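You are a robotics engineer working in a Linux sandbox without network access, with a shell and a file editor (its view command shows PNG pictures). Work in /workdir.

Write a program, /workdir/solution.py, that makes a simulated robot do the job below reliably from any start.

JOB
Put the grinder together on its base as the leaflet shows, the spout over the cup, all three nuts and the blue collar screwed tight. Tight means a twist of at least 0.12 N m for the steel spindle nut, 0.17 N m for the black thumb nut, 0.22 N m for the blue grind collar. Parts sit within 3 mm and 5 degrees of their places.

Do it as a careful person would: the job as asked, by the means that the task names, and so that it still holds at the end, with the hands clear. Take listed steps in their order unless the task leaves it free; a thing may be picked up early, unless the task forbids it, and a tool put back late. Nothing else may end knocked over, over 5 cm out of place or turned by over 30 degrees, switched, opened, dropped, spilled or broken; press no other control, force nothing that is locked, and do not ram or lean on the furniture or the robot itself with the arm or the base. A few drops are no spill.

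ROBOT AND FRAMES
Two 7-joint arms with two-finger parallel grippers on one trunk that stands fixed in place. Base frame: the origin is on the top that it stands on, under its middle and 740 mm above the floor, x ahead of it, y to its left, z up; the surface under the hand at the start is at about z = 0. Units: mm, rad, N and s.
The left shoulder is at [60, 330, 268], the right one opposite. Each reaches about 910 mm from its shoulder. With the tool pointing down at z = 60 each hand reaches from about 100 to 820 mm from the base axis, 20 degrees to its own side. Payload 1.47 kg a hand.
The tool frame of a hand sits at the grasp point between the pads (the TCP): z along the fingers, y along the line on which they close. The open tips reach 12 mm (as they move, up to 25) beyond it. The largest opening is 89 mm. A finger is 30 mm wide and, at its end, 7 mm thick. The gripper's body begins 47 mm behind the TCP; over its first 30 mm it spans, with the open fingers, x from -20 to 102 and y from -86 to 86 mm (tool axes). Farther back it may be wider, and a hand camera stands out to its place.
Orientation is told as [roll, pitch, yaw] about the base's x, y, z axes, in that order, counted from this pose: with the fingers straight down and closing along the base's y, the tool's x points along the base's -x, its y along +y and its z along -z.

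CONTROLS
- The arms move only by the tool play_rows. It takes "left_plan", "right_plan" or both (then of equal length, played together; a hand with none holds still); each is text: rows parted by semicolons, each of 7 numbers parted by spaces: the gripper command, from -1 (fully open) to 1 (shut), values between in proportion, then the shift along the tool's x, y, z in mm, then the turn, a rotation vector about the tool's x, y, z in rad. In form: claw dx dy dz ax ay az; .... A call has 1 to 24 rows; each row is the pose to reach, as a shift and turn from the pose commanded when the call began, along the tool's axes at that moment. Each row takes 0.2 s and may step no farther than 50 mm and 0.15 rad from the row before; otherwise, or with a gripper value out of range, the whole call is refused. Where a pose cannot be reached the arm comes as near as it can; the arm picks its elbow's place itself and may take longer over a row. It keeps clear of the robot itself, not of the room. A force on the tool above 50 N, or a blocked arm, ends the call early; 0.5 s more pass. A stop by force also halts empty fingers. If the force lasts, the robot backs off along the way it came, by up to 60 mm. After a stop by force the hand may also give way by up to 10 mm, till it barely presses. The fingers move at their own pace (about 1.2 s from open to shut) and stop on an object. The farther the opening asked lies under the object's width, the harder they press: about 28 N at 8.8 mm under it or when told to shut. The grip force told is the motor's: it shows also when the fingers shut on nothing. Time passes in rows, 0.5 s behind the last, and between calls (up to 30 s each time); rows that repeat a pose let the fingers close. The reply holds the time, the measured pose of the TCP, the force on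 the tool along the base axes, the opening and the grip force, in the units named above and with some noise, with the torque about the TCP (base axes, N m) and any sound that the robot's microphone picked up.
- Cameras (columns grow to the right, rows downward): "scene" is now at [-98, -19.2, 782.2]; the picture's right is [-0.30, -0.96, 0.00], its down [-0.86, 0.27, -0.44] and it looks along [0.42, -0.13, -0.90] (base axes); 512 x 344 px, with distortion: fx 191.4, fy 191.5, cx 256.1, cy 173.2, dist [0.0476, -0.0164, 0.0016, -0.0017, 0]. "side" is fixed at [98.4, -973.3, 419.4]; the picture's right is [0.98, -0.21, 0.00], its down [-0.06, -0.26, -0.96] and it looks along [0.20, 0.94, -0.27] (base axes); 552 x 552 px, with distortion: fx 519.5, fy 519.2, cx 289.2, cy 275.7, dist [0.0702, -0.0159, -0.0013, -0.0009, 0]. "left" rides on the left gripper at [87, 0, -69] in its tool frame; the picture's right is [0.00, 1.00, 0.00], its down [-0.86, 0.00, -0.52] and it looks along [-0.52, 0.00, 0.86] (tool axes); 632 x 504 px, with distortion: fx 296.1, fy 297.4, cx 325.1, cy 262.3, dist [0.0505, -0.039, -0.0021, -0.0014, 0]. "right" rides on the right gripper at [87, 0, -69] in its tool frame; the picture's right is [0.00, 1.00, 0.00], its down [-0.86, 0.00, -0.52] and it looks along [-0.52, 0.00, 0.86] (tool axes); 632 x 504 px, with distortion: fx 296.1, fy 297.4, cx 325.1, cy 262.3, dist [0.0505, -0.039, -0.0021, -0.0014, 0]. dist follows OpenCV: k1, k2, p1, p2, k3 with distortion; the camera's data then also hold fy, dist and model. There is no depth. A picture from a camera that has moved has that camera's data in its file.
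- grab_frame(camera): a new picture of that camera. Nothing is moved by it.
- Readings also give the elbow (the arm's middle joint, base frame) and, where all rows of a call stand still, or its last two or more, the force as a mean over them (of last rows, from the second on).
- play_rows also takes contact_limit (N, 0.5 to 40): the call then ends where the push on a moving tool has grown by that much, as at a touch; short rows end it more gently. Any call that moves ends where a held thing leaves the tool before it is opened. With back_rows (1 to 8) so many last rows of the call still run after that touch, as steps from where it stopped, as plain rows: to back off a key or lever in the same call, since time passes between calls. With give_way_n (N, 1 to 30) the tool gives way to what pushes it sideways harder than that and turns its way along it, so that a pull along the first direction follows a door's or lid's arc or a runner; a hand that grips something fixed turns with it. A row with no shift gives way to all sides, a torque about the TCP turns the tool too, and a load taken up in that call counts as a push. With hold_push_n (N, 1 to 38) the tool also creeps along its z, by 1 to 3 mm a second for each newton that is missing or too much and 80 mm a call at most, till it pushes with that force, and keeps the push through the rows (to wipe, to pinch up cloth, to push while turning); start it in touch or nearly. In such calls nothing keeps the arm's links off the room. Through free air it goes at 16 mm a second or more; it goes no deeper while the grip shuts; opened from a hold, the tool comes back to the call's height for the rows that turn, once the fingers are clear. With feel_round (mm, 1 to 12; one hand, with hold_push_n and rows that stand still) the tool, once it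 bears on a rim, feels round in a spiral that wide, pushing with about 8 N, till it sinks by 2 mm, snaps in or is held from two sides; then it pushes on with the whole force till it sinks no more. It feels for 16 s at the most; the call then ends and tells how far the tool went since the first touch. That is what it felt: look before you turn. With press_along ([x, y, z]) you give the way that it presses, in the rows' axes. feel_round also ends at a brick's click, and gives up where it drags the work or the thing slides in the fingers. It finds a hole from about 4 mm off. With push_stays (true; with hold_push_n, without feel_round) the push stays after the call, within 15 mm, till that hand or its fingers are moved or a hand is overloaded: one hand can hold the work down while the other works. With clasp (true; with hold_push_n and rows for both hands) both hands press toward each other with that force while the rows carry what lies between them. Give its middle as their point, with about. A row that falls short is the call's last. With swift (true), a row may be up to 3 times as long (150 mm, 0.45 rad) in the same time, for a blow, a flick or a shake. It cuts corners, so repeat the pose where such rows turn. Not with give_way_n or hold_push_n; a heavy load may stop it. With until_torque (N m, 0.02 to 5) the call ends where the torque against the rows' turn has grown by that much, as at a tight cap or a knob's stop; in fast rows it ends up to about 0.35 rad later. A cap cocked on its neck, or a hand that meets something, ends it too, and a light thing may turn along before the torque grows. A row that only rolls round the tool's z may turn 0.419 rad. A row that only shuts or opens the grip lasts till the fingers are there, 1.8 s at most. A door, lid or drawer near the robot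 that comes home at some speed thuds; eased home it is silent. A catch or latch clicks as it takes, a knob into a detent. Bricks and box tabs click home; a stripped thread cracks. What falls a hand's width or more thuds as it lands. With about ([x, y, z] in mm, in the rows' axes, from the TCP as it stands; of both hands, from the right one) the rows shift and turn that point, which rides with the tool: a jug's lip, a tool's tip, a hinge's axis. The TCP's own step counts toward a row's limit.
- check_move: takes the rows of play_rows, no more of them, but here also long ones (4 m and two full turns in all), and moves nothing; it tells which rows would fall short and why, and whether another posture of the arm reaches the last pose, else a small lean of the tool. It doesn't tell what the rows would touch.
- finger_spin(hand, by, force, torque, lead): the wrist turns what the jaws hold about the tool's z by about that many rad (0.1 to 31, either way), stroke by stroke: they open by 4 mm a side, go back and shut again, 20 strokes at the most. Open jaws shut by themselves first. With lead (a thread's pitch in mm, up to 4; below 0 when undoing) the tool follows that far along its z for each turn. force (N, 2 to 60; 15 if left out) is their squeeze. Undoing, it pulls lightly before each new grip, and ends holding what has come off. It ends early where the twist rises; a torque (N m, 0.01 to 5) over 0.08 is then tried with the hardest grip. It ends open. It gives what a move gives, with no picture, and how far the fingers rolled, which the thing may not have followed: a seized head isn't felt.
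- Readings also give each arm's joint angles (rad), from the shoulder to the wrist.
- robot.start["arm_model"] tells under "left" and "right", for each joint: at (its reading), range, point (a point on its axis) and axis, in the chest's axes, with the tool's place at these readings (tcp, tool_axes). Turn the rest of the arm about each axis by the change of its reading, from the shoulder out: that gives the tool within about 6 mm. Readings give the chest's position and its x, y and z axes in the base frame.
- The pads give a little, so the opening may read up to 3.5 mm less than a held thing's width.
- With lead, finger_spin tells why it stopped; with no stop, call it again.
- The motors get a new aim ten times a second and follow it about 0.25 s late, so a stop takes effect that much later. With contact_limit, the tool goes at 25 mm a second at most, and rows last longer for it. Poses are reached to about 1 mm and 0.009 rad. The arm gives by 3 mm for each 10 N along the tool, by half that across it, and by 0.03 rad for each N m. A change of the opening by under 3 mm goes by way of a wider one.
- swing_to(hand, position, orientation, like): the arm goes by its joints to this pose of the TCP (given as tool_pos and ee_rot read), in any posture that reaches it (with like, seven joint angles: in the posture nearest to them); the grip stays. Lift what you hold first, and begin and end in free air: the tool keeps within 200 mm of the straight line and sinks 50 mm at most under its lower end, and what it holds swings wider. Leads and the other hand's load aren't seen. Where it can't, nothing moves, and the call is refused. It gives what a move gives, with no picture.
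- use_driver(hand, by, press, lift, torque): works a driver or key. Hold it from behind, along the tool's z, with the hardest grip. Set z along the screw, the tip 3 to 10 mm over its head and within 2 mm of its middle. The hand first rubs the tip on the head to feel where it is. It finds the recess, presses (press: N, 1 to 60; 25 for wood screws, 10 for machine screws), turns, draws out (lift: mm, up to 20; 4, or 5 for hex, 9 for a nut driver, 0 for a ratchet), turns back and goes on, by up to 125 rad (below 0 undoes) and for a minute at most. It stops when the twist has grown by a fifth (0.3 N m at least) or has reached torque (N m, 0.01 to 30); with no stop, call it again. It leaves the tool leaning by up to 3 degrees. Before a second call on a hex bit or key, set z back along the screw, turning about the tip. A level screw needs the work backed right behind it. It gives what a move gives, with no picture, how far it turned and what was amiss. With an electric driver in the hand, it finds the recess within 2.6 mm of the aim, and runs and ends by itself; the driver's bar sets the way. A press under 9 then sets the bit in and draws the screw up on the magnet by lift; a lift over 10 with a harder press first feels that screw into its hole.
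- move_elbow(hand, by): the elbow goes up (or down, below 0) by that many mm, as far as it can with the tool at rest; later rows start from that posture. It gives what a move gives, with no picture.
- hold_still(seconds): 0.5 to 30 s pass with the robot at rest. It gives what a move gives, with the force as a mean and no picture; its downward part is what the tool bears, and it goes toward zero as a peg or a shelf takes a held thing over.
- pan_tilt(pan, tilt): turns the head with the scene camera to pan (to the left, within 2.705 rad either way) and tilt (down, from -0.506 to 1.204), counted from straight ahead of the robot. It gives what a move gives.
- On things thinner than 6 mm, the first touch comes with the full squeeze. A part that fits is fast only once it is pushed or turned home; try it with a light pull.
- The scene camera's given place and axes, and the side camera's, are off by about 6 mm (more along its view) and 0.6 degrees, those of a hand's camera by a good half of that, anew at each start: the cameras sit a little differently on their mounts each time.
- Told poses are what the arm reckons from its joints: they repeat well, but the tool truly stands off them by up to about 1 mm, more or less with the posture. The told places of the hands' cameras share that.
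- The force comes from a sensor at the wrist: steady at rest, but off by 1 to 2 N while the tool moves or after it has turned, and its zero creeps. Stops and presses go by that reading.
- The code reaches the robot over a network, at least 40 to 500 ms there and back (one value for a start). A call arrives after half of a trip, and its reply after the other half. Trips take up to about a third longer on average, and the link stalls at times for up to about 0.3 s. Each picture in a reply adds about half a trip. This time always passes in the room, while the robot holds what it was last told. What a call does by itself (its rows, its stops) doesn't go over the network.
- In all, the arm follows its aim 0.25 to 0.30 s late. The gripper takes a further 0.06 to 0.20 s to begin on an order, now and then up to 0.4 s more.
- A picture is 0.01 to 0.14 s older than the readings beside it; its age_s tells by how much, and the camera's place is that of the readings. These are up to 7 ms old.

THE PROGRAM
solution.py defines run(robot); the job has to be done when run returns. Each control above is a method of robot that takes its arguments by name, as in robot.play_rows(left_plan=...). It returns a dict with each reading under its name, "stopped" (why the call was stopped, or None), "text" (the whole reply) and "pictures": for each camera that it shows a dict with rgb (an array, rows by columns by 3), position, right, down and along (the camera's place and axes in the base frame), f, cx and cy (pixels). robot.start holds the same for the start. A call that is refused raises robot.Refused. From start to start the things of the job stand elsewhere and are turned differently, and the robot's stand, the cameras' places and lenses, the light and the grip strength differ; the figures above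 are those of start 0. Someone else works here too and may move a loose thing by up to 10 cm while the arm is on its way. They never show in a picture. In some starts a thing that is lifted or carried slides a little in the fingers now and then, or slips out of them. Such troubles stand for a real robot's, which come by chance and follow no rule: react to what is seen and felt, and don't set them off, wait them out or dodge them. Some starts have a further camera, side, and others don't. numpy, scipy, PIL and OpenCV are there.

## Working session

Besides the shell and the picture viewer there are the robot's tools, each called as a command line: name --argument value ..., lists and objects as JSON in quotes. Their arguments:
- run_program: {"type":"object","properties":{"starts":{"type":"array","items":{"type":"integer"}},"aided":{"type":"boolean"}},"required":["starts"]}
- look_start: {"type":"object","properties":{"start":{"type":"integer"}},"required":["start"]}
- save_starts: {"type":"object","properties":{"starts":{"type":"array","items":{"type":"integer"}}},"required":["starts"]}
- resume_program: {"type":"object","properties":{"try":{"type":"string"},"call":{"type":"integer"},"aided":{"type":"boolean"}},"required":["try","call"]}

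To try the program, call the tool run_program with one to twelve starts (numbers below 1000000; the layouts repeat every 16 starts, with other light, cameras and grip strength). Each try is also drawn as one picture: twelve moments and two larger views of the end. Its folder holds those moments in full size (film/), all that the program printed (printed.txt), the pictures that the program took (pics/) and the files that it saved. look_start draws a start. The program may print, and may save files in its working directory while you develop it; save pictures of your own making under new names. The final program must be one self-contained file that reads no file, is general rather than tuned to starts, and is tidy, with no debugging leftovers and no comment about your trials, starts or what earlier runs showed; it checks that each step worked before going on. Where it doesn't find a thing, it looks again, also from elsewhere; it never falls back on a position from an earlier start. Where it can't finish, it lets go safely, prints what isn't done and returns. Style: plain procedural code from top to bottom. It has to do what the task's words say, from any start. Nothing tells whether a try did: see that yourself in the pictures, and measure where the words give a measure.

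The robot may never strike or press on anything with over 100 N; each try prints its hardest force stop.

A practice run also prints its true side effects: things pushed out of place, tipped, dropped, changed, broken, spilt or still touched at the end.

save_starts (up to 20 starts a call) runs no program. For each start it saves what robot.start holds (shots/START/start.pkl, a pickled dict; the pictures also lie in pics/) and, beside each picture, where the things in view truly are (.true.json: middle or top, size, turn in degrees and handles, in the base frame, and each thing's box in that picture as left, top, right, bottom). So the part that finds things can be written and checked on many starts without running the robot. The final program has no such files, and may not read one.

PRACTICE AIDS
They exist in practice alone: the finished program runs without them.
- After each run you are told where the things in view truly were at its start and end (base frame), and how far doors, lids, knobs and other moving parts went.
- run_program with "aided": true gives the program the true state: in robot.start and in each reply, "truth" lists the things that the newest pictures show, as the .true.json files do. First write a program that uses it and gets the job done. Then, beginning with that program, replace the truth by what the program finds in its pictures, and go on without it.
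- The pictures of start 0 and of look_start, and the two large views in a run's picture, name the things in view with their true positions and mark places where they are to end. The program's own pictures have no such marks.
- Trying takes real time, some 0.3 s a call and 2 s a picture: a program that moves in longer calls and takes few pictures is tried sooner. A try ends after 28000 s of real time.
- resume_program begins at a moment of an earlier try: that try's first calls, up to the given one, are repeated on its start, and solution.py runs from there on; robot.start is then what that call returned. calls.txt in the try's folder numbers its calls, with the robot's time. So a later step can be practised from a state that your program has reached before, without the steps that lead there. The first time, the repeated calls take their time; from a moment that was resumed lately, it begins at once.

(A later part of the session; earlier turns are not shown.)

run_program --starts '[16,17,18,19,20,22,23,24,26,28,30,31]'

```text
start 16: the program ran to its end; ended at 284 s after 126 calls; force stops 0; side effects: none; picture: runs/017_start16/film.png
truly, at the start (base frame, mm): copper grounds cup middle [239.0, 116.0, 29.0], turned 176.0 degrees; brass bush middle [525.0, -392.0, 4.0], turned -79.0 degrees; white sweeper wheel middle [323.0, -269.0, 5.0], turned -26.0 degrees; cone burr middle [190.0, -183.0, 9.0], turned 165.0 degrees; green feed worm middle [316.0, -359.0, 6.0], turned -177.0 degrees; burr housing middle [413.0, 71.0, 28.0], turned 13.0 degrees; grey ring burr middle [302.0, 196.0, 19.0], turned 14.0 degrees; red throat seal middle [141.0, -52.0, 8.0], turned 122.0 degrees; clear bean hopper middle [226.0, -349.0, 34.0], turned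 78.0 degrees; yellow finger guard middle [163.0, 180.0, 13.0], turned -107.0 degrees; black hopper lid middle [32.0, -178.0, 13.0], turned 30.0 degrees; steel spindle nut middle [383.0, -266.0, 7.0], turned 75.0 degrees; black thumb nut middle [271.0, 277.0, 8.0], turned -4.0 degrees; black thumb nut middle [126.0, -168.0, 8.0], turned 91.0 degrees; blue grind collar middle [471.0, -82.0, 16.0], turned 82.0 degrees; grinder base middle [315.0, -100.0, 72.0], turned -90.0 degrees
truly, at the end (base frame, mm): copper grounds cup middle [317.0, 121.0, 26.0], turned 147.0 degrees; brass bush middle [525.0, -392.0, 4.0], turned -79.0 degrees; white sweeper wheel middle [323.0, -269.0, 5.0], turned -26.0 degrees; cone burr middle [190.0, -183.0, 9.0], turned 165.0 degrees; green feed worm middle [316.0, -359.0, 6.0], turned -177.0 degrees; burr housing middle [413.0, 71.0, 28.0], turned 13.0 degrees; grey ring burr middle [302.0, 196.0, 19.0], turned 14.0 degrees; red throat seal middle [141.0, -52.0, 8.0], turned 122.0 degrees; clear bean hopper middle [226.0, -349.0, 34.0], turned 78.0 degrees; yellow finger guard middle [163.0, 180.0, 13.0], turned -107.0 degrees; black hopper lid middle [32.0, -178.0, 13.0], turned 30.0 degrees; steel spindle nut middle [383.0, -266.0, 7.0], turned 75.0 degrees; black thumb nut middle [271.0, 277.0, 8.0], turned -4.0 degrees; black thumb nut middle [126.0, -168.0, 8.0], turned 91.0 degrees; blue grind collar middle [471.0, -82.0, 16.0], turned 82.0 degrees
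, -80.0], 0.72), ('lid', [32.0, -177.0], 0.69), ('bush', [524.0, -393.0], 0.69), ('spindle nut', [384.0, -268.0], 0.68), ('cup', [241.0, 118.0], 0.67), ('guard', [164.0, 182.0], 0.63), ('sweeper', [323.0, -269.0], 0.58), ('thumb nut', [127.0, -168.0], 0.56), ('hopper', [349.0, 223.0], 0.25)]
[111] STEP cup
[117]   straighten [-0.16 -0.77 -0.42  2.33 -0.29  1.54  0.33] [-0.78 -0.68 -0.01  2.34 -0.01  1.48  0.01]
[117]   grip cup left r 279 roll 0.4 tilt 0.0 room 23
[121]   close [(0.82, 'cup', [-1.7, -0.8]), (0.31, 'hopper', [-0.2, -2.9])]
[127]   low [-0.29 -0.87 60.3 ] dz -0.0 shift [0.04 0.87 0.  ] 0.77
[130]   shut 52.1 [-0.3 -0.  60.3] shift [-0.02  0.04  0.  ] 0.0 0.74
[134]   stop play_rows stopped in row 12 (left hand): the held thing left the tool; the commanded pose is now the measured one
[134]   travel miss left [407.88 -99.89 215.     3.14   0.  ] [-104.58  137.09  -62.7    -4.6    -0.01] [ 0.02 -0.28  0.84  2.47  0.27  0.89 -0.79]
[134]   LOST on the way [303.23  37.8   92.     0.     0.    -1.  ]
[140]   straighten [ 0.02 -0.28  0.84  2.47  0.27  0.89 -0.79] [ 0.88 -0.19  0.    2.48 -0.    0.86 -0.58]
[140]   grip cup left r 380 roll -0.6 tilt 0.0 room 15
[142]   close []
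[156]   grip cup left r 334 roll 0.2 tilt 0.0 room 15
[161]   close [(0.25, 'cup', [1.8, -3.5]), (0.18, 'hopper', [-7.4, -7.5])]
[165]   grip cup left r 331 roll 0.2 tilt 0.0 room 14
[171]   close [(0.25, 'cup', [4.1, -1.8]), (0.2, 'hopper', [-5.9, -6.9])]
[174]   grip cup left r 329 roll -0.2 tilt 0.0 room 20
[180]   close [(0.29, 'cup', [-3.5, -13.8]), (0.21, 'hopper', [-15.1, -20.3])]
[180]   grip cup left r 335 roll 0.2 tilt 0.0 room 15
[184]   close [(0.16, 'hopper', [-9.3, -7.2])]
[192]   grip cup left r 333 roll 0.2 tilt 0.0 room 14
[198]   close [(0.27, 'cup', [6.6, -3.1])]
[201]   grip cup left r 330 roll 0.0 tilt 0.0 room 18
[207]   close [(0.21, 'hopper', [-4.8, -6.6])]
[226]   grip cup left r 330 roll 0.0 tilt 0.0 room 16
[232]   close [(0.18, 'hopper', [-4.5, -16.7])]
[251]   grip cup left r 332 roll 0.0 tilt 0.0 room 17
[256]   close [(0.16, 'hopper', [-10.2, -9.8])]
[264]   grip cup left r 334 roll 0.2 tilt 0.0 room 15
[270]   close [(0.25, 'cup', [4.8, -2.9]), (0.16, 'hopper', [-9.0, -8.2])]
stopped: the cup could not be made out; not done: cup, bush, sweeper, cone, worm, spindle nut, housing, thumb nut, thumb nut, ring, collar, seal, hopper, guard, lid
[284]   straighten [ 0.04 -0.88 -0.45  2.36 -0.34  1.61  0.43] [-0.68 -0.75 -0.01  2.38 -0.01  1.52  0.01]

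start 17: the program ran to its end; ended at 1329 s after 466 calls; force stops 0; side effects: none; picture: runs/017_start17/film.png
truly, at the start (base frame, mm): copper grounds cup middle [285.0, 77.0, 29.0], turned 59.0 degrees; brass bush middle [373.0, -267.0, 4.0], turned 113.0 degrees; white sweeper wheel middle [192.0, -248.0, 5.0], turned 43.0 degrees; cone burr middle [477.0, -137.0, 9.0], turned 49.0 degrees; green feed worm middle [197.0, -354.0, 6.0], turned -36.0 degrees; burr housing middle [445.0, 132.0, 28.0], turned -72.0 degrees; grey ring burr middle [284.0, -259.0, 19.0], turned -4.0 degrees; red throat seal middle [142.0, -27.0, 8.0], turned -51.0 degrees; clear bean hopper middle [450.0, -307.0, 34.0], turned -88.0 degrees; yellow finger guard middle [321.0, 185.0, 13.0], turned 95.0 degrees; black hopper lid middle [334.0, -465.0, 13.0], turned -43.0 degrees; steel spindle nut middle [110.0, -223.0, 7.0], turned -130.0 degrees; black thumb nut middle [395.0, 345.0, 8.0], turned 116.0 degrees; black thumb nut middle [315.0, 275.0, 8.0], turned -144.0 degrees; blue grind collar middle [150.0, -132.0, 16.0], turned -18.0 degrees; grinder base middle [315.0, -100.0, 72.0], turned -90.0 degrees
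truly, at the end (base frame, mm): copper grounds cup middle [266.0, -99.0, 38.0], turned -99.0 degrees; brass bush middle [350.0, -100.0, 88.0], turned 90.0 degrees; white sweeper wheel middle [350.0, -100.0, 97.0], turned 15.0 degrees; cone burr middle [350.0, -100.0, 111.0], turned 1.0 degrees; green feed worm middle [350.0, -100.0, 126.0], turned -25.0 degrees; burr housing middle [329.0, -101.0, 106.0], turned -90.0 degrees; grey ring burr middle [351.0, -100.0, 123.0], turned -20.0 degrees; red throat seal middle [351.0, -101.0, 160.0], turned -92.0 degrees; clear bean hopper middle [350.0, -101.0, 190.0], turned -92.0 degrees; yellow finger guard middle [321.0, 185.0, 13.0], turned 95.0 degrees; black hopper lid middle [334.0, -465.0, 13.0], turned -43.0 degrees; steel spindle nut middle [350.0, -100.0, 139.0], turned 140.0 degrees; black thumb nut middle [350.0, -166.0, 93.0], turned 90.0 degrees; black thumb nut middle [350.0, -34.0, 93.0], turned -171.0 degrees; blue grind collar middle [351.0, -101.0, 144.0], turned -56.0 degrees
[1208]   close [(0.88, 'seal', [-0.2, 0.0]), (0.43, 'hopper', [3.1, -0.7])]
[1213]   low [ 0.58 -0.32 32.7 ] dz 0.4 shift [ 0.16  0.11 -0.  ] 0.67
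[1215]   shut 48.7 [ 0.37 -0.   32.7 ] shift [ 0.19 -0.21  0.  ] 0.0 0.63
[1219]   base [ 0.66 -0.13 -0.03] 0.77
[1219]   slid 0.0 0.63 next 0.18 48.7
[1219]   host [ 0.68 -0.69] 0.67
[1221]   slid 0.0 0.68 next 0.16 48.7
[1226]   above [0.77 0.47] 0.21638470717638802
[1227]   stop play_rows stopped in row 4 (right hand): the force on the tool changed by as much as was asked; the commanded pose now lies on the row's line, as far along as t
[1227]   insert 0 [ 0.07 -0.13  0.  ] [-0.2  0.2  0.6]
[1231]   base [-0.79 -0.07 -0.  ] 0.8
[1231]   placed [ 1.54 -0.63] 0.68
[1231] STEP hopper
[1231]   grip hopper right r 391 roll 0.0 tilt 0.0 room 58
[1234]   close [(0.48, 'hopper', [0.7, 0.6])]
[1239]   low [ 0.3   0.28 69.4 ] dz 0.2 shift [-0.18 -0.73 -0.  ] 0.45
[1241]   shut 58.0 [-0.04  0.   69.7 ] shift [-0.09 -0.15  0.  ] 0.0 0.42
[1245]   base [-0.17  0.08  0.03] 0.83
[1245]   slid 0.0 0.28 next 0.06 58.0
[1245]   host [ 1.74 -0.7 ] 0.73
[1247]   slid 0.0 0.32 next 0.08 58.0
[1252]   above [0.72 0.9 ] 0.29715265094084053
[1254]   stop play_rows stopped in row 4 (right hand): the force on the tool changed by as much as was asked; the commanded pose now lies on the row's line, as far along as t
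[1254]   insert 0 [-0.58 -0.69 -0.1 ] [-0.4 -0.1  0.8]
[1257]   base [ 0.47  0.01 -0.03] 0.77
[1257]   placed [ 0.1  -0.52] 0.35
[1257] STEP guard
[1262]   grip guard left r 299 roll 0.2 tilt 0.0 room 140
[1265]   close [(0.24, 'guard', [-0.0, -0.0])]
[1268]   grip guard left r 299 roll 0.2 tilt 0.0 room 141
[1272]   close []
[1274]   grip guard left r 299 roll 0.2 tilt 0.0 room 141
[1278]   close []
[1281]   grip guard left r 299 roll 0.2 tilt 0.0 room 141
[1284]   close [(0.25, 'guard', [0.1, -1.0])]
[1287]   grip guard left r 299 roll 0.2 tilt 0.0 room 141
[1290]   close [(0.24, 'guard', [-0.2, -0.9])]
[1293]   grip guard left r 299 roll 0.2 tilt 0.0 room 141
[1297]   close []
[1300]   grip guard left r 299 roll 0.2 tilt 0.0 room 141
[1303]   close [(0.26, 'guard', [-0.2, -0.4])]
[1306]   grip guard left r 298 roll 0.2 tilt 0.0 room 141
[1309]   close [(0.25, 'guard', [0.3, -0.5])]
[1312]   grip guard left r 299 roll 0.2 tilt 0.0 room 141
[1316]   close [(0.27, 'guard', [-0.0, -0.3])]
[1318]   grip guard left r 299 roll 0.2 tilt 0.0 room 141
[1322]   close []
stopped: the guard could not be made out; not done: guard, lid

start 18: the program ran to its end; ended at 162 s after 93 calls; force stops 0; side effects: none; picture: runs/017_start18/film.png
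truly, at the start (base frame, mm): copper grounds cup middle [470.0, 535.0, 29.0], turned 163.0 degrees; brass bush middle [114.0, 140.0, 4.0], turned 144.0 degrees; white sweeper wheel middle [21.0, 135.0, 5.0], turned 99.0 degrees; cone burr middle [332.0, -84.0, 9.0], turned 59.0 degrees; green feed worm middle [375.0, 29.0, 6.0], turned 157.0 degrees; burr housing middle [729.0, 158.0, 28.0], turned -41.0 degrees; grey ring burr middle [359.0, 455.0, 19.0], turned 80.0 degrees; red throat seal middle [289.0, 345.0, 8.0], turned 114.0 degrees; clear bean hopper middle [175.0, -95.0, 34.0], turned -163.0 degrees; yellow finger guard middle [567.0, 502.0, 13.0], turned -87.0 degrees; black hopper lid middle [143.0, 204.0, 13.0], turned 128.0 degrees; steel spindle nut middle [289.0, -21.0, 7.0], turned -3.0 degrees; black thumb nut middle [546.0, 375.0, 8.0], turned 130.0 degrees; black thumb nut middle [473.0, 386.0, 8.0], turned -122.0 degrees; blue grind collar middle [499.0, 92.0, 16.0], turned -58.0 degrees; leaflet middle [546.0, -95.0, 133.0], turned -131.0 degrees
truly, at the end (base frame, mm): copper grounds cup middle [330.0, 237.0, 38.0], turned -55.0 degrees; brass bush middle [124.0, 92.0, 4.0], turned -173.0 degrees; white sweeper wheel middle [21.0, 135.0, 5.0], turned 99.0 degrees; cone burr middle [332.0, -84.0, 9.0], turned 59.0 degrees; green feed worm middle [375.0, 29.0, 6.0], turned 157.0 degrees; burr housing middle [729.0, 158.0, 28.0], turned -41.0 degrees; grey ring burr middle [359.0, 455.0, 19.0], turned 80.0 degrees; red throat seal middle [289.0, 345.0, 8.0], turned 114.0 degrees; clear bean hopper middle [175.0, -95.0, 34.0], turned -163.0 degrees; yellow finger guard middle [567.0, 502.0, 13.0], turned -87.0 degrees; black hopper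 lid middle [143.0, 204.0, 13.0], turned 128.0 degrees; steel spindle nut middle [289.0, -21.0, 7.0], turned -3.0 degrees; black thumb nut middle [546.0, 375.0, 8.0], turned 130.0 degrees; black thumb nut middle [473.0, 386.0, 8.0], turned -122.0 degrees; blue grind collar middle [499.0, 92.0, 16.0], turned -58.0 degrees; leaflet middle [546.0, -95.0, 133.0], turned -131.0 degrees
0.92   0.5 ] left hand would fall short: row 14, 15, 16, 17 (row 14: the arm would meet the robot's body; short by 7.0 mm and 2.548 rad; another posture of the arm reaches the last pose)
[121]   check [114.75 142.09  30.31  -0.48  -0.3 ] left hand would fall short: row 14, 15, 16, 17, 18 (row 14: the arm would meet the robot's body; short by 7.0 mm and 2.548 rad; another posture of the arm reaches the last pose)
[121]   check [114.36 146.47  28.95  -1.28  -0.15] left hand would fall short: row 14, 15, 16, 17, 18 (row 14: the arm would meet the robot's body; short by 7.0 mm and 2.548 rad; another posture of the arm reaches the last pose)
[121]   check [117.58 139.39  31.03  -0.88  -0.45] left hand would fall short: row 14, 15, 16, 17, 18 (row 14: the arm would meet the robot's body; short by 7.0 mm and 2.548 rad; another posture of the arm reaches the last pose)
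[132]   straighten [ 0.32 -1.   -0.58  2.34 -0.48  1.7   0.62] [-0.69 -0.76 -0.01  2.38 -0.01  1.51  0.01]
[132]   grip bush right r 475 roll -0.8 tilt 0.0 room 17
[137]   close [(0.51, 'bush', [-2.0, -1.0]), (0.18, 'hopper', [-2.9, -1.3])]
[142]   low [-0.7 -0.2 27.4] dz 0.4 shift [ 0.82  0.27 -0.  ] 0.62
[144]   shut 19.2 [-0.64 -0.   27.4 ] shift [ 0.62  0.36 -0.  ] 0.0 0.5
[146]   travel miss right [349.28 218.55 215.    -0.79   0.  ] [-225.58  -71.45 -105.1     1.37    0.  ] [ 0.58  0.31  0.9   2.15 -0.34  0.82  1.1 ]
[146]   base [0. 0. 0.] 0.0
[147]   travel miss right [358.39 130.23 330.     1.     0.  ] [-233.09   17.07 -219.1    -0.42    0.  ] [ 0.57  0.31  0.9   2.15 -0.34  0.82  1.1 ]
[147]   sight base 0.00388236 [149.4  148.06   0.     0.     0.     2.76]
[148]   travel miss right [422.74 131.83 330.     2.2    0.  ] [-297.44   15.47 -219.2    -1.62    0.  ] [ 0.57  0.31  0.9   2.15 -0.34  0.82  1.1 ]
[148]   sight base 0.002765973 [149.4  145.06   0.     0.     0.     2.76]
[150]   travel miss right [333.59 189.63 330.    -0.2    0.  ] [-208.29  -42.43 -219.2     0.78    0.  ] [ 0.57  0.31  0.9   2.15 -0.34  0.82  1.1 ]
[150]   sight base 0.0028883603 [149.4  151.06   0.     0.     0.     2.76]
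stopped: the base is not to be seen; not done: bush, sweeper, cone, worm, spindle nut, housing, thumb nut, thumb nut, ring, collar, seal, hopper, guard, lid
[156]   stop play_rows stopped in row 5 (right hand): the force on the tool changed by as much as was asked; the commanded pose now lies on the row's line, as far along as t
[156]   set down [123.56  91.56  -0.1    0.     0.     0.77] 19.2

start 19: the program ran to its end; ended at 1179 s after 443 calls; force stops 0; side effects: none; picture: runs/017_start19/film.png
truly, at the start (base frame, mm): copper grounds cup middle [148.0, 594.0, 29.0], turned -58.0 degrees; brass bush middle [71.0, 226.0, 4.0], turned -111.0 degrees; white sweeper wheel middle [259.0, -243.0, 5.0], turned 29.0 degrees; cone burr middle [418.0, 334.0, 9.0], turned -68.0 degrees; green feed worm middle [290.0, -129.0, 6.0], turned 171.0 degrees; burr housing middle [450.0, 455.0, 28.0], turned -94.0 degrees; grey ring burr middle [134.0, 166.0, 19.0], turned 167.0 degrees; red throat seal middle [184.0, 315.0, 8.0], turned -78.0 degrees; clear bean hopper middle [97.0, 58.0, 34.0], turned 29.0 degrees; yellow finger guard middle [251.0, 418.0, 13.0], turned -80.0 degrees; black hopper lid middle [209.0, 16.0, 13.0], turned 118.0 degrees; steel spindle nut middle [333.0, 63.0, 7.0], turned -119.0 degrees; black thumb nut middle [169.0, 99.0, 8.0], turned -74.0 degrees; black thumb nut middle [296.0, 356.0, 8.0], turned -51.0 degrees; blue grind collar middle [101.0, -36.0, 16.0], turned -173.0 degrees; grinder base middle [315.0, 200.0, 72.0], turned -90.0 degrees
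truly, at the end (base frame, mm): copper grounds cup middle [267.0, 200.0, 38.0], turned 84.0 degrees; brass bush middle [350.0, 200.0, 88.0], turned -56.0 degrees; white sweeper wheel middle [350.0, 200.0, 97.0], turned 27.0 degrees; green feed worm middle [350.0, 200.0, 126.0], turned 153.0 degrees; burr housing middle [329.0, 199.0, 106.0], turned -90.0 degrees; grey ring burr middle [350.0, 199.0, 123.0], turned -149.0 degrees; red throat seal middle [350.0, 200.0, 160.0], turned -58.0 degrees; clear bean hopper middle [350.0, 200.0, 190.0], turned 54.0 degrees; yellow finger guard middle [350.0, 200.0, 202.0], turned -93.0 degrees; black hopper lid middle [350.0, 199.0, 229.0], turned 148.0 degrees; steel spindle nut middle [350.0, 200.0, 139.0], turned -45.0 degrees; black thumb nut middle [350.0, 134.0, 93.0], turned -79.0 degrees; black thumb nut middle [350.0, 266.0, 93.0], turned -59.0 degrees; blue grind collar middle [350.0, 200.0, 144.0], turned 134.0 degrees; grinder base middle [315.0, 200.0, 72.0], turned -90.0 degrees
 base [-0.17  0.01 -0.02] 0.82
[1107]   slid 0.0 0.23 next 0.07 57.1
[1107]   host [ 1.08 -0.02] 0.83
[1109]   slid 0.0 0.27 next 0.03 57.1
[1109]   above [0.25 0.08] -0.09170423348739107
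[1111]   stop play_rows stopped in row 5 (left hand): the force on the tool changed by as much as was asked; the commanded pose now lies on the row's line, as far along as th
[1111]   insert 0 [ 0.35 -0.02  0.1 ] [-0.1  0.2  0.6]
[1114]   base [ 0.12 -0.01 -0.11] 0.77
[1114]   placed [0.61 0.27] 0.32
[1114] STEP guard
[1114]   grip guard left r 209 roll -0.2 tilt -0.15 room 85
[1118]   close [(0.33, 'guard', [0.2, 0.2])]
[1122]   low [11.9  -0.03 42.08] dz 0.4 shift [-0.41  0.08  0.06] 0.61
[1124]   shut 14.1 [11.8 -0.  42.1] shift [-0.33 -0.2   0.05] 0.0 0.54
[1128]   set down [273.52 449.88  -0.3    0.     0.     0.07] 14.1
[1133]   straighten [ 0.   -0.31 -0.57  2.92 -0.33  0.66  0.05] [-0.55 -0.62  0.06  2.77  0.    1.14 -0.2 ]
[1133]   grip guard left r 245 roll -0.2 tilt 0.0 room 109
[1134]   close [(0.29, 'guard', [-0.0, 0.1])]
[1138]   low [ 0.72 -0.14 41.2 ] dz -0.8 shift [-0.1  -0.12  0.  ] 0.56
[1140]   shut 14.1 [ 0.64 -0.   41.3 ] shift [-0.13 -0.17 -0.  ] 0.0 0.55
[1143]   base [-0.25 -0.27  0.07] 0.82
[1143]   slid 0.0 0.57 next 0.33 14.1
[1143]   host [1.15 0.3 ] 0.39
[1145]   slid 0.0 0.59 next 0.32 14.1
[1145]   above [-0.1   0.07] 0.12423960656543565
[1148]   stop play_rows stopped in row 8 (left hand): the force on the tool changed by as much as was asked; the commanded pose now lies on the row's line, as far along as th
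[1148]   insert 0 [ 1.05  0.6  -0.2 ] [-0.4  0.2  0.5]
[1151]   base [0.3  0.02 0.09] 0.84
[1151]   placed [1.67 0.88] 0.73
[1151] STEP lid
[1154]   straighten [-0.05 -0.84  0.42  2.56  0.31  1.38  0.18] [ 0.49 -0.74  0.02  2.42  0.01  1.46  0.5 ]
[1154]   grip lid left r 348 roll 0.6 tilt 0.0 room 77
[1157]   close [(0.85, 'lid', [0.3, 0.3])]
[1161]   low [ 0.33 -0.18 37.3 ] dz -0.7 shift [-0.36 -0.13  0.  ] 0.57
[1163]   shut 17.6 [ 0.37 -0.   37.4 ] shift [-0.42  0.01 -0.  ] 0.0 0.46
[1166]   base [-0.3   0.02 -0.09] 0.83
[1166]   slid -0.25 0.5 next 0.26 17.6
[1166]   host [ 0.19 -0.43] 0.3
[1168]   slid 0.0 0.53 next 0.23 17.6
[1168]   above [ 0.22 -0.06] 0.010653298020527568
[1170]   insert 0 [ 0.73 -0.08 -0.2 ] [1.7 1.2 2.6]
[1173]   base [0.09 0.05 0.06] 0.73
[1173]   placed [ 0.74 -0.14] 0.62
the grinder is put together
[1179]   straighten [-0.03 -0.85 -0.41  2.36 -0.3   1.58  0.38] [-0.68 -0.74 -0.01  2.37 -0.01  1.52  0.01]

start 20: the program ran to its end; ended at 145 s after 100 calls; force stops 0; side effects: none; picture: runs/017_start20/film.png
truly, at the start (base frame, mm): copper grounds cup middle [112.0, -20.0, 29.0], turned -94.0 degrees; brass bush middle [127.0, -200.0, 4.0], turned -108.0 degrees; white sweeper wheel middle [366.0, -487.0, 5.0], turned 32.0 degrees; cone burr middle [192.0, -304.0, 9.0], turned 60.0 degrees; green feed worm middle [652.0, -193.0, 6.0], turned -132.0 degrees; burr housing middle [305.0, 51.0, 28.0], turned -38.0 degrees; grey ring burr middle [410.0, -43.0, 19.0], turned -91.0 degrees; red throat seal middle [74.0, 116.0, 8.0], turned 155.0 degrees; clear bean hopper middle [498.0, -115.0, 34.0], turned 43.0 degrees; yellow finger guard middle [209.0, -115.0, 13.0], turned -65.0 degrees; black hopper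 lid middle [461.0, -428.0, 13.0], turned 177.0 degrees; steel spindle nut middle [412.0, -322.0, 7.0], turned 21.0 degrees; black thumb nut middle [142.0, 49.0, 8.0], turned 53.0 degrees; black thumb nut middle [183.0, -192.0, 8.0], turned 106.0 degrees; blue grind collar middle [268.0, -379.0, 16.0], turned 165.0 degrees; grinder base middle [364.0, -201.0, 72.0], turned -45.0 degrees
truly, at the end (base frame, mm): copper grounds cup middle [330.0, -235.0, 38.0], turned 28.0 degrees; brass bush middle [127.0, -200.0, 4.0], turned -108.0 degrees; white sweeper wheel middle [366.0, -487.0, 5.0], turned 32.0 degrees; cone burr middle [192.0, -304.0, 9.0], turned 60.0 degrees; green feed worm middle [652.0, -193.0, 6.0], turned -132.0 degrees; burr housing middle [305.0, 51.0, 28.0], turned -38.0 degrees; grey ring burr middle [410.0, -43.0, 19.0], turned -91.0 degrees; red throat seal middle [74.0, 116.0, 8.0], turned 155.0 degrees; clear bean hopper middle [498.0, -115.0, 34.0], turned 43.0 degrees; yellow finger guard middle [209.0, -115.0, 13.0], turned -65.0 degrees; black hopper lid middle [461.0, -428.0, 13.0], turned 177.0 degrees; steel spindle nut middle [412.0, -322.0, 7.0], turned 21.0 degrees; black thumb nut middle [142.0, 49.0, 8.0], turned 53.0 degrees; black thumb nut middle [183.0, -192.0, 8.0], turned 106.0 degrees; blue grind collar middle [268.0, -379.0, 16.0], turned 165.0 degrees
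 with the tool turned by [-0.22
[144]   check [ 126.32 -196.83   26.99   -1.45    0.  ] left hand would fall short: row 11, 12 (row 11: the arm would meet the other arm; short by 43.0 mm and 0.0 rad; no clear posture reaches the last pose from here; it does with the tool turned by [-0.26
[144]   check [ 126.32 -196.83   26.99    0.95    0.  ] left hand would fall short: row 12, 13, 14, 15 (row 12: the arm would meet the other arm; short by 45.0 mm and 0.052 rad; no clear posture reaches the last pose from here; it does with the tool turned
[144]   check [ 126.32 -196.83   26.99   -0.85    0.  ] left hand would fall short: row 11, 12, 13 (row 11: the arm would meet the other arm; short by 12.0 mm and 0.017 rad; no clear posture reaches the last pose from here; it does with the tool turned by 
[144]   check [ 126.32 -196.83   26.99   -3.25    0.  ] left hand would fall short: row 14, 15, 16 (row 14: the arm would meet the other arm; short by 4.0 mm and 0.873 rad; no clear posture reaches the last pose from here; it does with the tool turned by [
[144]   check [ 126.32 -196.83   26.99    1.55    0.  ] left hand would fall short: row 12, 13, 14, 15 (row 12: the arm would meet the other arm; short by 46.0 mm and 0.087 rad; no clear posture reaches the last pose from here; it does with the tool turned
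[144]   check [ 126.32 -196.83   26.99   -3.85    0.  ] left hand would fall short: row 14, 15, 16, 17, 18 (row 14: the arm would meet the robot's body; short by 4.0 mm and 0.419 rad; no clear posture reaches the last pose from here; it does with the tool 
[144]   check [ 126.32 -196.83   26.99   -4.45    0.  ] left hand would fall short: row 14, 15, 16, 17, 18, 19, 20 (row 14: the arm would meet the robot's body; short by 1.0 mm and 0.227 rad; no clear posture reaches the last pose from here; it does with t
[144]   check [ 121.32 -195.57   28.95   -0.25   -0.15] left hand would fall short: row 11, 12 (row 11: the arm would meet the other arm; short by 44.0 mm and 0.96 rad; no clear posture reaches the last pose from here; it does with the tool turned by [-0.2
[144]   check [ 122.9  -192.96   28.95   -0.85   -0.15] left hand would fall short: row 11, 12 (row 11: the arm would meet the other arm; short by 43.0 mm and 0.506 rad; no clear posture reaches the last pose from here; it does with the tool turned by [-0.
stopped: the bush is out of reach; not done: bush, sweeper, cone, worm, spindle nut, housing, thumb nut, thumb nut, ring, collar, seal, hopper, guard, lid

start 22: the program ran to its end; ended at 334 s after 192 calls; force stops 0; side effects: none; picture: runs/017_start22/film.png
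truly, at the start (base frame, mm): copper grounds cup middle [177.0, -45.0, 29.0], turned -162.0 degrees; brass bush middle [218.0, -325.0, 4.0], turned 172.0 degrees; white sweeper wheel middle [206.0, -408.0, 5.0], turned 67.0 degrees; cone burr middle [331.0, -323.0, 9.0], turned 143.0 degrees; green feed worm middle [157.0, -292.0, 6.0], turned 124.0 degrees; burr housing middle [439.0, 168.0, 28.0], turned 116.0 degrees; grey ring burr middle [183.0, 284.0, 19.0], turned -97.0 degrees; red throat seal middle [169.0, 156.0, 8.0], turned -131.0 degrees; clear bean hopper middle [309.0, -420.0, 34.0], turned -140.0 degrees; yellow finger guard middle [286.0, 147.0, 13.0], turned 113.0 degrees; black hopper lid middle [474.0, -127.0, 13.0], turned 113.0 degrees; steel spindle nut middle [538.0, -424.0, 7.0], turned 80.0 degrees; black thumb nut middle [206.0, 28.0, 8.0], turned 152.0 degrees; black thumb nut middle [473.0, 18.0, 8.0], turned 75.0 degrees; blue grind collar middle [464.0, -277.0, 16.0], turned 164.0 degrees; grinder base middle [315.0, -100.0, 72.0], turned -90.0 degrees
truly, at the end (base frame, mm): copper grounds cup middle [266.0, -99.0, 38.0], turned -16.0 degrees; brass bush middle [350.0, -100.0, 88.0], turned 165.0 degrees; white sweeper wheel middle [350.0, -100.0, 97.0], turned 52.0 degrees; cone burr middle [350.0, -100.0, 111.0], turned 118.0 degrees; green feed worm middle [157.0, -292.0, 6.0], turned 124.0 degrees; burr housing middle [439.0, 168.0, 28.0], turned 116.0 degrees; grey ring burr middle [183.0, 284.0, 19.0], turned -97.0 degrees; red throat seal middle [169.0, 156.0, 8.0], turned -131.0 degrees; clear bean hopper middle [309.0, -420.0, 34.0], turned -140.0 degrees; yellow finger guard middle [286.0, 147.0, 13.0], turned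 113.0 degrees; black hopper lid middle [474.0, -127.0, 13.0], turned 113.0 degrees; steel spindle nut middle [538.0, -424.0, 7.0], turned 80.0 degrees; black thumb nut middle [206.0, 28.0, 8.0], turned 152.0 degrees; black thumb nut middle [473.0, 18.0, 8.0], turned 75.0 degrees; blue grind collar middle [464.0, -277.0, 16.0], turned 164.0 degrees
2   27.48    0.78    0.  ] left hand would fall short: row 14, 15, 16, 17 (row 14: the arm would meet the other arm; short by 35.0 mm and 0.0 rad; no clear posture reaches the last pose from here; it does with the tool turned b
[329]   check [ 156.44 -291.92   27.48   -1.82    0.  ] left hand would fall short: row 18, 19, 20 (row 18: the arm would meet the other arm; short by 37.0 mm and 0.07 rad; no clear posture reaches the last pose from here)
[329]   check [ 156.44 -291.92   27.48   -3.62    0.  ] left hand would fall short: row 11, 12, 13, 14, 15, 16 (row 11: joint 7 at its end (1 is at the shoulder); short by 11.0 mm and 0.733 rad; no clear posture reaches the last pose from here)
[329]   check [ 151.36 -292.86   28.94    0.18   -0.15] left hand would fall short: row 18, 19, 20 (row 18: the arm would meet the other arm; short by 63.0 mm and 0.105 rad; no clear posture reaches the last pose from here; it does with the tool turned by 
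[329]   check [ 155.24 -292.14   30.3     0.18   -0.3 ] left hand would fall short: row 18, 19, 20 (row 18: the arm would meet the other arm; short by 63.0 mm and 0.105 rad; another posture of the arm reaches the last pose)
[329]   check [ 159.15 -291.42   31.02    0.18   -0.45] left hand would fall short: row 18, 19, 20 (row 18: the arm would meet the other arm; short by 63.0 mm and 0.105 rad; another posture of the arm reaches the last pose)
[329]   check [ 156.44 -291.92   27.48    1.38    0.  ] left hand would fall short: row 15, 16, 17 (row 15: the arm would meet the robot's body; short by 67.0 mm and 0.035 rad; no clear posture reaches the last pose from here)
[329]   check [ 152.78 -295.57   28.94    0.78   -0.15] left hand would fall short: row 18, 19, 20 (row 18: the arm would meet the other arm; short by 63.0 mm and 0.105 rad; no clear posture reaches the last pose from here; it does with the tool turned by 
[329]   check [ 155.58 -292.78   30.3     0.78   -0.3 ] left hand would fall short: row 18, 19, 20 (row 18: the arm would meet the other arm; short by 63.0 mm and 0.105 rad; no clear posture reaches the last pose from here; it does with the tool turned by 
[329]   check [ 158.33 -293.93   31.02   -0.82   -0.45] left hand would fall short: row 18, 19, 20 (row 18: the arm would meet the other arm; short by 63.0 mm and 0.105 rad; no clear posture reaches the last pose from here)
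stopped: the worm is out of reach; not done: worm, spindle nut, housing, thumb nut, thumb nut, ring, collar, seal, hopper, guard, lid

start 23: the program ran to its end; ended at 1217 s after 461 calls; force stops 0; side effects: none; picture: runs/017_start23/film.png
truly, at the start (base frame, mm): copper grounds cup middle [241.0, -303.0, 29.0], turned -82.0 degrees; brass bush middle [229.0, 19.0, 4.0], turned -6.0 degrees; white sweeper wheel middle [533.0, -449.0, 5.0], turned 124.0 degrees; cone burr middle [360.0, -269.0, 9.0], turned 178.0 degrees; green feed worm middle [297.0, 60.0, 6.0], turned -69.0 degrees; burr housing middle [450.0, 105.0, 28.0], turned 84.0 degrees; grey ring burr middle [235.0, 146.0, 19.0], turned 179.0 degrees; red throat seal middle [467.0, -79.0, 8.0], turned 157.0 degrees; clear bean hopper middle [337.0, -400.0, 34.0], turned 3.0 degrees; yellow finger guard middle [337.0, 172.0, 13.0], turned -34.0 degrees; black hopper lid middle [161.0, -435.0, 13.0], turned 169.0 degrees; steel spindle nut middle [535.0, -267.0, 7.0], turned -169.0 degrees; black thumb nut middle [207.0, 237.0, 8.0], turned -111.0 degrees; black thumb nut middle [127.0, -94.0, 8.0], turned -168.0 degrees; blue grind collar middle [436.0, -263.0, 16.0], turned -5.0 degrees; grinder base middle [315.0, -100.0, 72.0], turned -90.0 degrees
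truly, at the end (base frame, mm): copper grounds cup middle [267.0, -99.0, 38.0], turned 67.0 degrees; brass bush middle [350.0, -100.0, 88.0], turned -13.0 degrees; white sweeper wheel middle [350.0, -100.0, 97.0], turned -60.0 degrees; cone burr middle [351.0, -100.0, 111.0], turned 178.0 degrees; green feed worm middle [350.0, -100.0, 126.0], turned -54.0 degrees; burr housing middle [329.0, -100.0, 106.0], turned -90.0 degrees; grey ring burr middle [351.0, -100.0, 123.0], turned -158.0 degrees; red throat seal middle [350.0, -100.0, 160.0], turned 138.0 degrees; clear bean hopper middle [350.0, -101.0, 190.0], turned 5.0 degrees; yellow finger guard middle [337.0, 172.0, 13.0], turned -34.0 degrees; black hopper lid middle [161.0, -435.0, 13.0], turned 169.0 degrees; steel spindle nut middle [350.0, -100.0, 139.0], turned 17.0 degrees; black thumb nut middle [350.0, -166.0, 93.0], turned -113.0 degrees; black thumb nut middle [350.0, -34.0, 93.0], turned 125.0 degrees; blue grind collar middle [351.0, -100.0, 144.0], turned -23.0 degrees
1119]   base [-0.07 -0.17  0.12] 0.82
[1119]   slid 0.0 0.67 next 0.16 48.8
[1119]   host [0.55 0.04] 0.63
[1121]   slid 0.0 0.7 next 0.15 48.8
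[1124]   above [-0.35 -0.62] -0.0653214961940677
[1125]   stop play_rows stopped in row 3 (right hand): the force on the tool changed by as much as was asked; the commanded pose now lies on the row's line, as far along as t
[1125]   insert 0 [ 0.45 -0.35  5.7 ] [ 0.7  1.2 -0.8]
[1125]   slid 0.0 0.71 next 0.15 48.8
[1127]   insert 1 [ 0.31 -0.22 -0.2 ] [1.8 0.4 2. ]
[1130]   base [0.09 0.09 0.01] 0.74
[1130]   placed [ 0.21 -0.23] 0.8
[1130] STEP hopper
[1130]   grip hopper right r 285 roll 0.2 tilt 0.0 room 121
[1134]   close [(0.52, 'hopper', [0.8, 0.6])]
[1137]   low [-0.2   0.33 69.  ] dz -0.2 shift [-0.46 -0.5   0.  ] 0.49
[1140]   shut 57.6 [-0.73  0.   69.5 ] shift [-0.38  0.03  0.  ] 0.0 0.49
[1144]   base [ 0.03  0.15 -0.12] 0.84
[1144]   slid 0.0 0.35 next 0.12 57.6
[1144]   host [ 0.33 -0.3 ] 0.85
[1146]   slid -0.25 0.32 next 0.09 57.6
[1149]   above [-0.41 -0.19] 0.04729674692085699
[1151]   stop play_rows stopped in row 4 (right hand): the force on the tool changed by as much as was asked; the commanded pose now lies on the row's line, as far along as t
[1151]   insert 0 [ 0.66 -0.09  0.35] [0.3 0.2 0.4]
[1154]   base [ 0.12 -0.01  0.11] 0.78
[1154]   placed [ 0.19 -0.25] 0.49
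[1154] STEP guard
[1161]   straighten [ 0.17 -0.93 -0.52  2.35 -0.4   1.65  0.51] [-0.69 -0.75 -0.01  2.37 -0.    1.52  0.01]
[1161]   grip guard left r 319 roll 0.2 tilt 0.0 room 129
[1164]   close [(0.24, 'guard', [0.1, -0.5])]
[1166]   grip guard left r 319 roll 0.2 tilt 0.0 room 129
[1169]   close []
[1172]   grip guard left r 319 roll 0.2 tilt 0.0 room 129
[1174]   close []
[1177]   grip guard left r 319 roll 0.2 tilt 0.0 room 129
[1180]   close []
[1182]   grip guard left r 319 roll 0.2 tilt 0.0 room 129
[1185]   close [(0.25, 'guard', [0.7, -1.3])]
[1187]   grip guard left r 319 roll 0.2 tilt 0.0 room 129
[1190]   close [(0.25, 'guard', [0.6, -1.1])]
[1192]   grip guard left r 319 roll 0.2 tilt 0.0 room 129
[1195]   close [(0.25, 'guard', [0.4, -0.6])]
[1198]   grip guard left r 319 roll 0.2 tilt 0.0 room 129
[1200]   close [(0.26, 'guard', [-0.1, -0.7])]
[1203]   grip guard left r 319 roll 0.2 tilt 0.0 room 129
[1206]   close [(0.26, 'guard', [0.4, -0.8])]
[1208]   grip guard left r 318 roll 0.2 tilt 0.0 room 129
[1211]   close [(0.24, 'guard', [0.9, -1.0])]
stopped: the guard could not be made out; not done: guard, lid

start 24: the program ran to its end; ended at 1230 s after 416 calls; force stops 0; side effects: none; picture: runs/017_start24/film.png
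truly, at the start (base frame, mm): copper grounds cup middle [183.0, 170.0, 29.0], turned 3.0 degrees; brass bush middle [452.0, -83.0, 4.0], turned -176.0 degrees; white sweeper wheel middle [336.0, -272.0, 5.0], turned 86.0 degrees; cone burr middle [271.0, -296.0, 9.0], turned -93.0 degrees; green feed worm middle [378.0, -362.0, 6.0], turned -39.0 degrees; burr housing middle [451.0, 119.0, 28.0], turned 72.0 degrees; grey ring burr middle [299.0, 95.0, 19.0], turned -68.0 degrees; red throat seal middle [348.0, 339.0, 8.0], turned 82.0 degrees; clear bean hopper middle [411.0, -518.0, 34.0], turned 138.0 degrees; yellow finger guard middle [201.0, 79.0, 13.0], turned 107.0 degrees; black hopper lid middle [250.0, -441.0, 13.0], turned 117.0 degrees; steel spindle nut middle [362.0, -422.0, 7.0], turned -169.0 degrees; black thumb nut middle [243.0, 214.0, 8.0], turned 141.0 degrees; black thumb nut middle [299.0, 175.0, 8.0], turned -18.0 degrees; blue grind collar middle [89.0, -141.0, 16.0], turned -54.0 degrees; grinder base middle [315.0, -100.0, 72.0], turned -90.0 degrees
truly, at the end (base frame, mm): copper grounds cup middle [265.0, -100.0, 38.0], turned -158.0 degrees; brass bush middle [350.0, -100.0, 88.0], turned 164.0 degrees; white sweeper wheel middle [350.0, -100.0, 97.0], turned 59.0 degrees; cone burr middle [350.0, -100.0, 111.0], turned -102.0 degrees; green feed worm middle [350.0, -100.0, 126.0], turned -33.0 degrees; burr housing middle [330.0, -100.0, 106.0], turned -90.0 degrees; grey ring burr middle [351.0, -100.0, 123.0], turned -46.0 degrees; red throat seal middle [350.0, -100.0, 160.0], turned 79.0 degrees; clear bean hopper middle [350.0, -100.0, 190.0], turned 155.0 degrees; yellow finger guard middle [201.0, 79.0, 13.0], turned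 107.0 degrees; black hopper lid middle [250.0, -441.0, 13.0], turned 117.0 degrees; steel spindle nut middle [350.0, -100.0, 139.0], turned -163.0 degrees; black thumb nut middle [350.0, -166.0, 93.0], turned 140.0 degrees; black thumb nut middle [350.0, -34.0, 93.0], turned -32.0 degrees; blue grind collar middle [351.0, -100.0, 144.0], turned -111.0 degrees
shift [-0.4  -0.03 -0.  ] 0.0 0.65
[1089]   base [ 0.06  0.34 -0.  ] 0.71
[1089]   slid 0.0 0.64 next 0.2 48.1
[1089]   host [ 0.85 -0.08] 0.76
[1091]   slid 0.0 0.69 next 0.17 48.1
[1096]   above [0.06 0.49] -0.12153971449612139
[1097]   stop play_rows stopped in row 3 (left hand): the force on the tool changed by as much as was asked; the commanded pose now lies on the row's line, as far along as th
[1097]   insert 0 [ 0.45 -0.57  0.2 ] [-0.1  0.1  0.4]
[1101]   base [0.15 0.22 0.01] 0.81
[1101]   placed [ 1.09 -0.38] 0.75
[1101] STEP hopper
[1108]   grip hopper right r 399 roll 0.2 tilt 0.0 room 121
[1111]   close [(0.47, 'hopper', [0.7, 0.4])]
[1116]   low [ 0.5   0.21 69.1 ] dz -0.1 shift [-0.69  0.57 -0.  ] 0.5
[1118]   shut 58.1 [ 0.41  0.   69.4 ] shift [-0.74 -0.05 -0.  ] 0.0 0.5
[1123]   base [-0.2  -0.65  0.02] 0.84
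[1123]   slid 0.0 0.27 next 0.07 58.1
[1123]   host [ 1.17 -0.29] 0.83
[1126]   slid 0.0 0.29 next 0.07 58.1
[1130]   above [-0.78  0.41] -0.04310892650049096
[1132]   stop play_rows stopped in row 3 (right hand): the force on the tool changed by as much as was asked; the commanded pose now lies on the row's line, as far along as t
[1132]   insert 0 [-0.34  0.47 10.2 ] [ 0.2 -0.2 -0.1]
[1132]   slid 0.0 0.3 next 0.05 58.1
[1134]   stop play_rows stopped in row 3 (right hand): the force on the tool changed by as much as was asked; the commanded pose now lies on the row's line, as far along as t
[1134]   insert 1 [-0.2  0.6  0.1] [0.2 0.3 0.4]
[1137]   base [-0.44 -0.01  0.02] 0.79
[1137]   placed [0.25 0.13] 0.47
[1137] STEP guard
[1145]   straighten [-0.01 -0.86 -0.42  2.36 -0.31  1.59  0.39] [-0.7  -0.75 -0.    2.38  0.    1.52  0.  ]
[1145]   grip guard left r 288 roll 0.6 tilt 0.0 room 36
[1149]   close []
[1153]   grip guard left r 288 roll 0.6 tilt 0.0 room 36
[1157]   close []
[1161]   grip guard left r 288 roll 0.6 tilt 0.0 room 36
[1165]   close []
[1169]   grip guard left r 288 roll 0.6 tilt 0.0 room 37
[1173]   close []
[1177]   grip guard left r 288 roll 0.6 tilt 0.0 room 36
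[1181]   close []
[1185]   grip guard left r 288 roll 0.6 tilt 0.0 room 36
[1189]   close []
[1193]   grip guard left r 288 roll 0.6 tilt 0.0 room 36
[1197]   close []
[1201]   grip guard left r 288 roll 0.6 tilt 0.0 room 36
[1205]   close []
[1209]   grip guard left r 288 roll 0.6 tilt 0.0 room 36
[1213]   close []
[1217]   grip guard left r 288 roll 0.6 tilt 0.0 room 36
[1221]   close []
stopped: the guard could not be made out; not done: guard, lid

start 26: the program ran to its end; ended at 326 s after 198 calls; force stops 0; side effects: none; picture: runs/017_start26/film.png
truly, at the start (base frame, mm): copper grounds cup middle [195.0, 416.0, 29.0], turned 124.0 degrees; brass bush middle [112.0, 131.0, 4.0], turned -121.0 degrees; white sweeper wheel middle [402.0, -183.0, 5.0], turned 160.0 degrees; cone burr middle [63.0, -164.0, 9.0], turned 114.0 degrees; green feed worm middle [244.0, -242.0, 6.0], turned -78.0 degrees; burr housing middle [433.0, 226.0, 28.0], turned -90.0 degrees; grey ring burr middle [140.0, 49.0, 19.0], turned -5.0 degrees; red throat seal middle [481.0, 383.0, 8.0], turned -71.0 degrees; clear bean hopper middle [450.0, -292.0, 34.0], turned 87.0 degrees; yellow finger guard middle [187.0, 184.0, 13.0], turned 107.0 degrees; black hopper lid middle [309.0, -151.0, 13.0], turned 118.0 degrees; steel spindle nut middle [250.0, -327.0, 7.0], turned 146.0 degrees; black thumb nut middle [316.0, 158.0, 8.0], turned 6.0 degrees; black thumb nut middle [183.0, 335.0, 8.0], turned -97.0 degrees; blue grind collar middle [173.0, -89.0, 16.0], turned -101.0 degrees; grinder base middle [315.0, 0.0, 72.0], turned -90.0 degrees
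truly, at the end (base frame, mm): copper grounds cup middle [242.0, -5.0, 42.0], turned -87.0 degrees; white sweeper wheel middle [350.0, 0.0, 97.0], turned 148.0 degrees; cone burr middle [252.0, -4.0, 29.0], turned 106.0 degrees; green feed worm middle [244.0, -242.0, 6.0], turned -78.0 degrees; burr housing middle [433.0, 226.0, 28.0], turned -90.0 degrees; grey ring burr middle [140.0, 49.0, 19.0], turned -5.0 degrees; red throat seal middle [481.0, 383.0, 8.0], turned -71.0 degrees; clear bean hopper middle [450.0, -292.0, 34.0], turned 87.0 degrees; yellow finger guard middle [187.0, 184.0, 13.0], turned 107.0 degrees; black hopper lid middle [309.0, -151.0, 13.0], turned 118.0 degrees; steel spindle nut middle [250.0, -327.0, 7.0], turned 146.0 degrees; black thumb nut middle [316.0, 158.0, 8.0], turned 6.0 degrees; black thumb nut middle [183.0, 335.0, 8.0], turned -97.0 degrees; blue grind collar middle [173.0, -89.0, 16.0], turned -101.0 degrees
t by 48.0 mm and 0.087 rad; no clear posture reaches the last pose from here)
[323]   check [-16.48 331.2   29.05   0.27   0.9 ] right hand would fall short: row 13, 14, 15, 16, 17 (row 13: the arm would meet the other arm; short by 48.0 mm and 0.087 rad; no clear posture reaches the last pose from here)
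[323]   check [-16.2  339.28  29.05  -0.33   0.9 ] right hand would fall short: row 13, 14, 15, 16, 17 (row 13: the arm would meet the other arm; short by 48.0 mm and 0.087 rad; no clear posture reaches the last pose from here)
[323]   check [  1.75 333.37  28.58   2.87  -0.15] right hand would fall short: row 13, 14, 15, 16, 17 (row 13: the arm would meet the other arm; short by 48.0 mm and 0.087 rad; no clear posture reaches the last pose from here)
[323]   check [ -3.27 334.79  26.61   0.67   0.  ] right hand would fall short: row 14, 15, 16, 17, 18 (row 14: the arm would meet the other arm; short by 100.0 mm and 0.105 rad; no clear posture reaches the last pose from here)
[323]   check [ -3.27 334.79  26.61   2.27   0.  ] right hand would fall short: row 13, 14, 15, 16, 17 (row 13: the arm would meet the other arm; short by 18.0 mm and 0.035 rad; no clear posture reaches the last pose from here)
[323]   check [  1.67 336.45  28.58   3.47  -0.15] right hand would fall short: row 13, 14, 15, 16, 17 (row 13: the arm would meet the other arm; short by 48.0 mm and 0.087 rad; no clear posture reaches the last pose from here)
[323]   check [ -2.24 333.96  29.95   2.47  -0.3 ] right hand would fall short: row 13, 14, 15, 16, 17 (row 13: the arm would meet the other arm; short by 48.0 mm and 0.087 rad; no clear posture reaches the last pose from here)
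[323]   check [ -5.31 336.42  30.69   2.47  -0.45] right hand would fall short: row 13, 14, 15, 16, 17 (row 13: the arm would meet the other arm; short by 48.0 mm and 0.087 rad; no clear posture reaches the last pose from here)
[323]   check [ -3.27 334.79  26.61  -0.93   0.  ] right hand would fall short: row 15, 16, 17, 18, 19, 20 (row 15: the arm would meet the other arm; short by 43.0 mm and 0.0 rad; no clear posture reaches the last pose from here)
[323]   check [ -3.27 334.79  26.61   2.87   0.  ] right hand would fall short: row 13, 14, 15, 16, 17 (row 13: the arm would meet the other arm; short by 5.0 mm and 0.017 rad; no clear posture reaches the last pose from here)
stopped: the cone is out of reach; not done: cone, worm, spindle nut, housing, thumb nut, thumb nut, ring, collar, seal, hopper, guard, lid

start 28: the program ran to its end; ended at 288 s after 163 calls; force stops 0; side effects: none; picture: runs/017_start28/film.png
truly, at the start (base frame, mm): copper grounds cup middle [257.0, 210.0, 29.0], turned -171.0 degrees; brass bush middle [406.0, -75.0, 4.0], turned 134.0 degrees; white sweeper wheel middle [130.0, 35.0, 5.0], turned -173.0 degrees; cone burr middle [449.0, -15.0, 9.0], turned -178.0 degrees; green feed worm middle [224.0, -194.0, 6.0], turned -159.0 degrees; burr housing middle [383.0, 210.0, 28.0], turned 72.0 degrees; grey ring burr middle [402.0, -191.0, 19.0], turned -36.0 degrees; red throat seal middle [251.0, 331.0, 8.0], turned 118.0 degrees; clear bean hopper middle [337.0, -330.0, 34.0], turned 38.0 degrees; yellow finger guard middle [25.0, 221.0, 13.0], turned -102.0 degrees; black hopper lid middle [184.0, -449.0, 13.0], turned 51.0 degrees; steel spindle nut middle [185.0, -324.0, 7.0], turned -64.0 degrees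; black thumb nut middle [408.0, 54.0, 8.0], turned 11.0 degrees; black thumb nut middle [273.0, 135.0, 8.0], turned -78.0 degrees; blue grind collar middle [296.0, -223.0, 16.0], turned 93.0 degrees; grinder base middle [265.0, -50.0, 72.0], turned -90.0 degrees
truly, at the end (base frame, mm): copper grounds cup middle [217.0, -50.0, 38.0], turned 29.0 degrees; brass bush middle [300.0, -50.0, 88.0], turned 43.0 degrees; white sweeper wheel middle [300.0, -50.0, 97.0], turned -167.0 degrees; cone burr middle [452.0, -13.0, 9.0], turned -175.0 degrees; green feed worm middle [224.0, -194.0, 6.0], turned -159.0 degrees; burr housing middle [383.0, 210.0, 28.0], turned 72.0 degrees; grey ring burr middle [402.0, -191.0, 19.0], turned -36.0 degrees; red throat seal middle [251.0, 331.0, 8.0], turned 118.0 degrees; clear bean hopper middle [337.0, -330.0, 34.0], turned 38.0 degrees; yellow finger guard middle [25.0, 221.0, 13.0], turned -102.0 degrees; black hopper lid middle [184.0, -449.0, 13.0], turned 51.0 degrees; steel spindle nut middle [185.0, -324.0, 7.0], turned -64.0 degrees; black thumb nut middle [408.0, 54.0, 8.0], turned 11.0 degrees; black thumb nut middle [273.0, 135.0, 8.0], turned -78.0 degrees; blue grind collar middle [296.0, -223.0, 16.0], turned 93.0 degrees
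17 rad; no clear posture reaches the last pose from here)
[284]   check [-10.1  347.82  29.95   2.68  -0.3 ] right hand would fall short: row 13, 14, 15, 16, 17 (row 13: the arm would meet the other arm; short by 15.0 mm and 0.017 rad; no clear posture reaches the last pose from here)
[284]   check [-11.28 348.42  26.61   0.48   0.  ] right hand would fall short: row 14, 15, 16, 17, 18, 19 (row 14: the arm would meet the other arm; short by 55.0 mm and 0.035 rad; no clear posture reaches the last pose from here)
[284]   check [-11.28 348.42  26.61   2.08   0.  ] right hand would fall short: row 14, 15, 16, 17 (row 14: the arm would meet the other arm; short by 101.0 mm and 0.192 rad; no clear posture reaches the last pose from here)
[284]   check [ -9.97 348.59  29.95   3.28  -0.3 ] right hand would fall short: row 13, 14, 15, 16, 17 (row 13: the arm would meet the other arm; short by 15.0 mm and 0.017 rad; no clear posture reaches the last pose from here)
[284]   check [ -7.18 345.19  28.58   2.48  -0.15] right hand would fall short: row 13, 14, 15, 16, 17 (row 13: the arm would meet the other arm; short by 15.0 mm and 0.017 rad; no clear posture reaches the last pose from here)
[284]   check [-24.45 344.69  29.05   0.28   0.9 ] right hand would fall short: row 13, 14, 15, 16, 17 (row 13: the arm would meet the other arm; short by 15.0 mm and 0.017 rad; no clear posture reaches the last pose from here)
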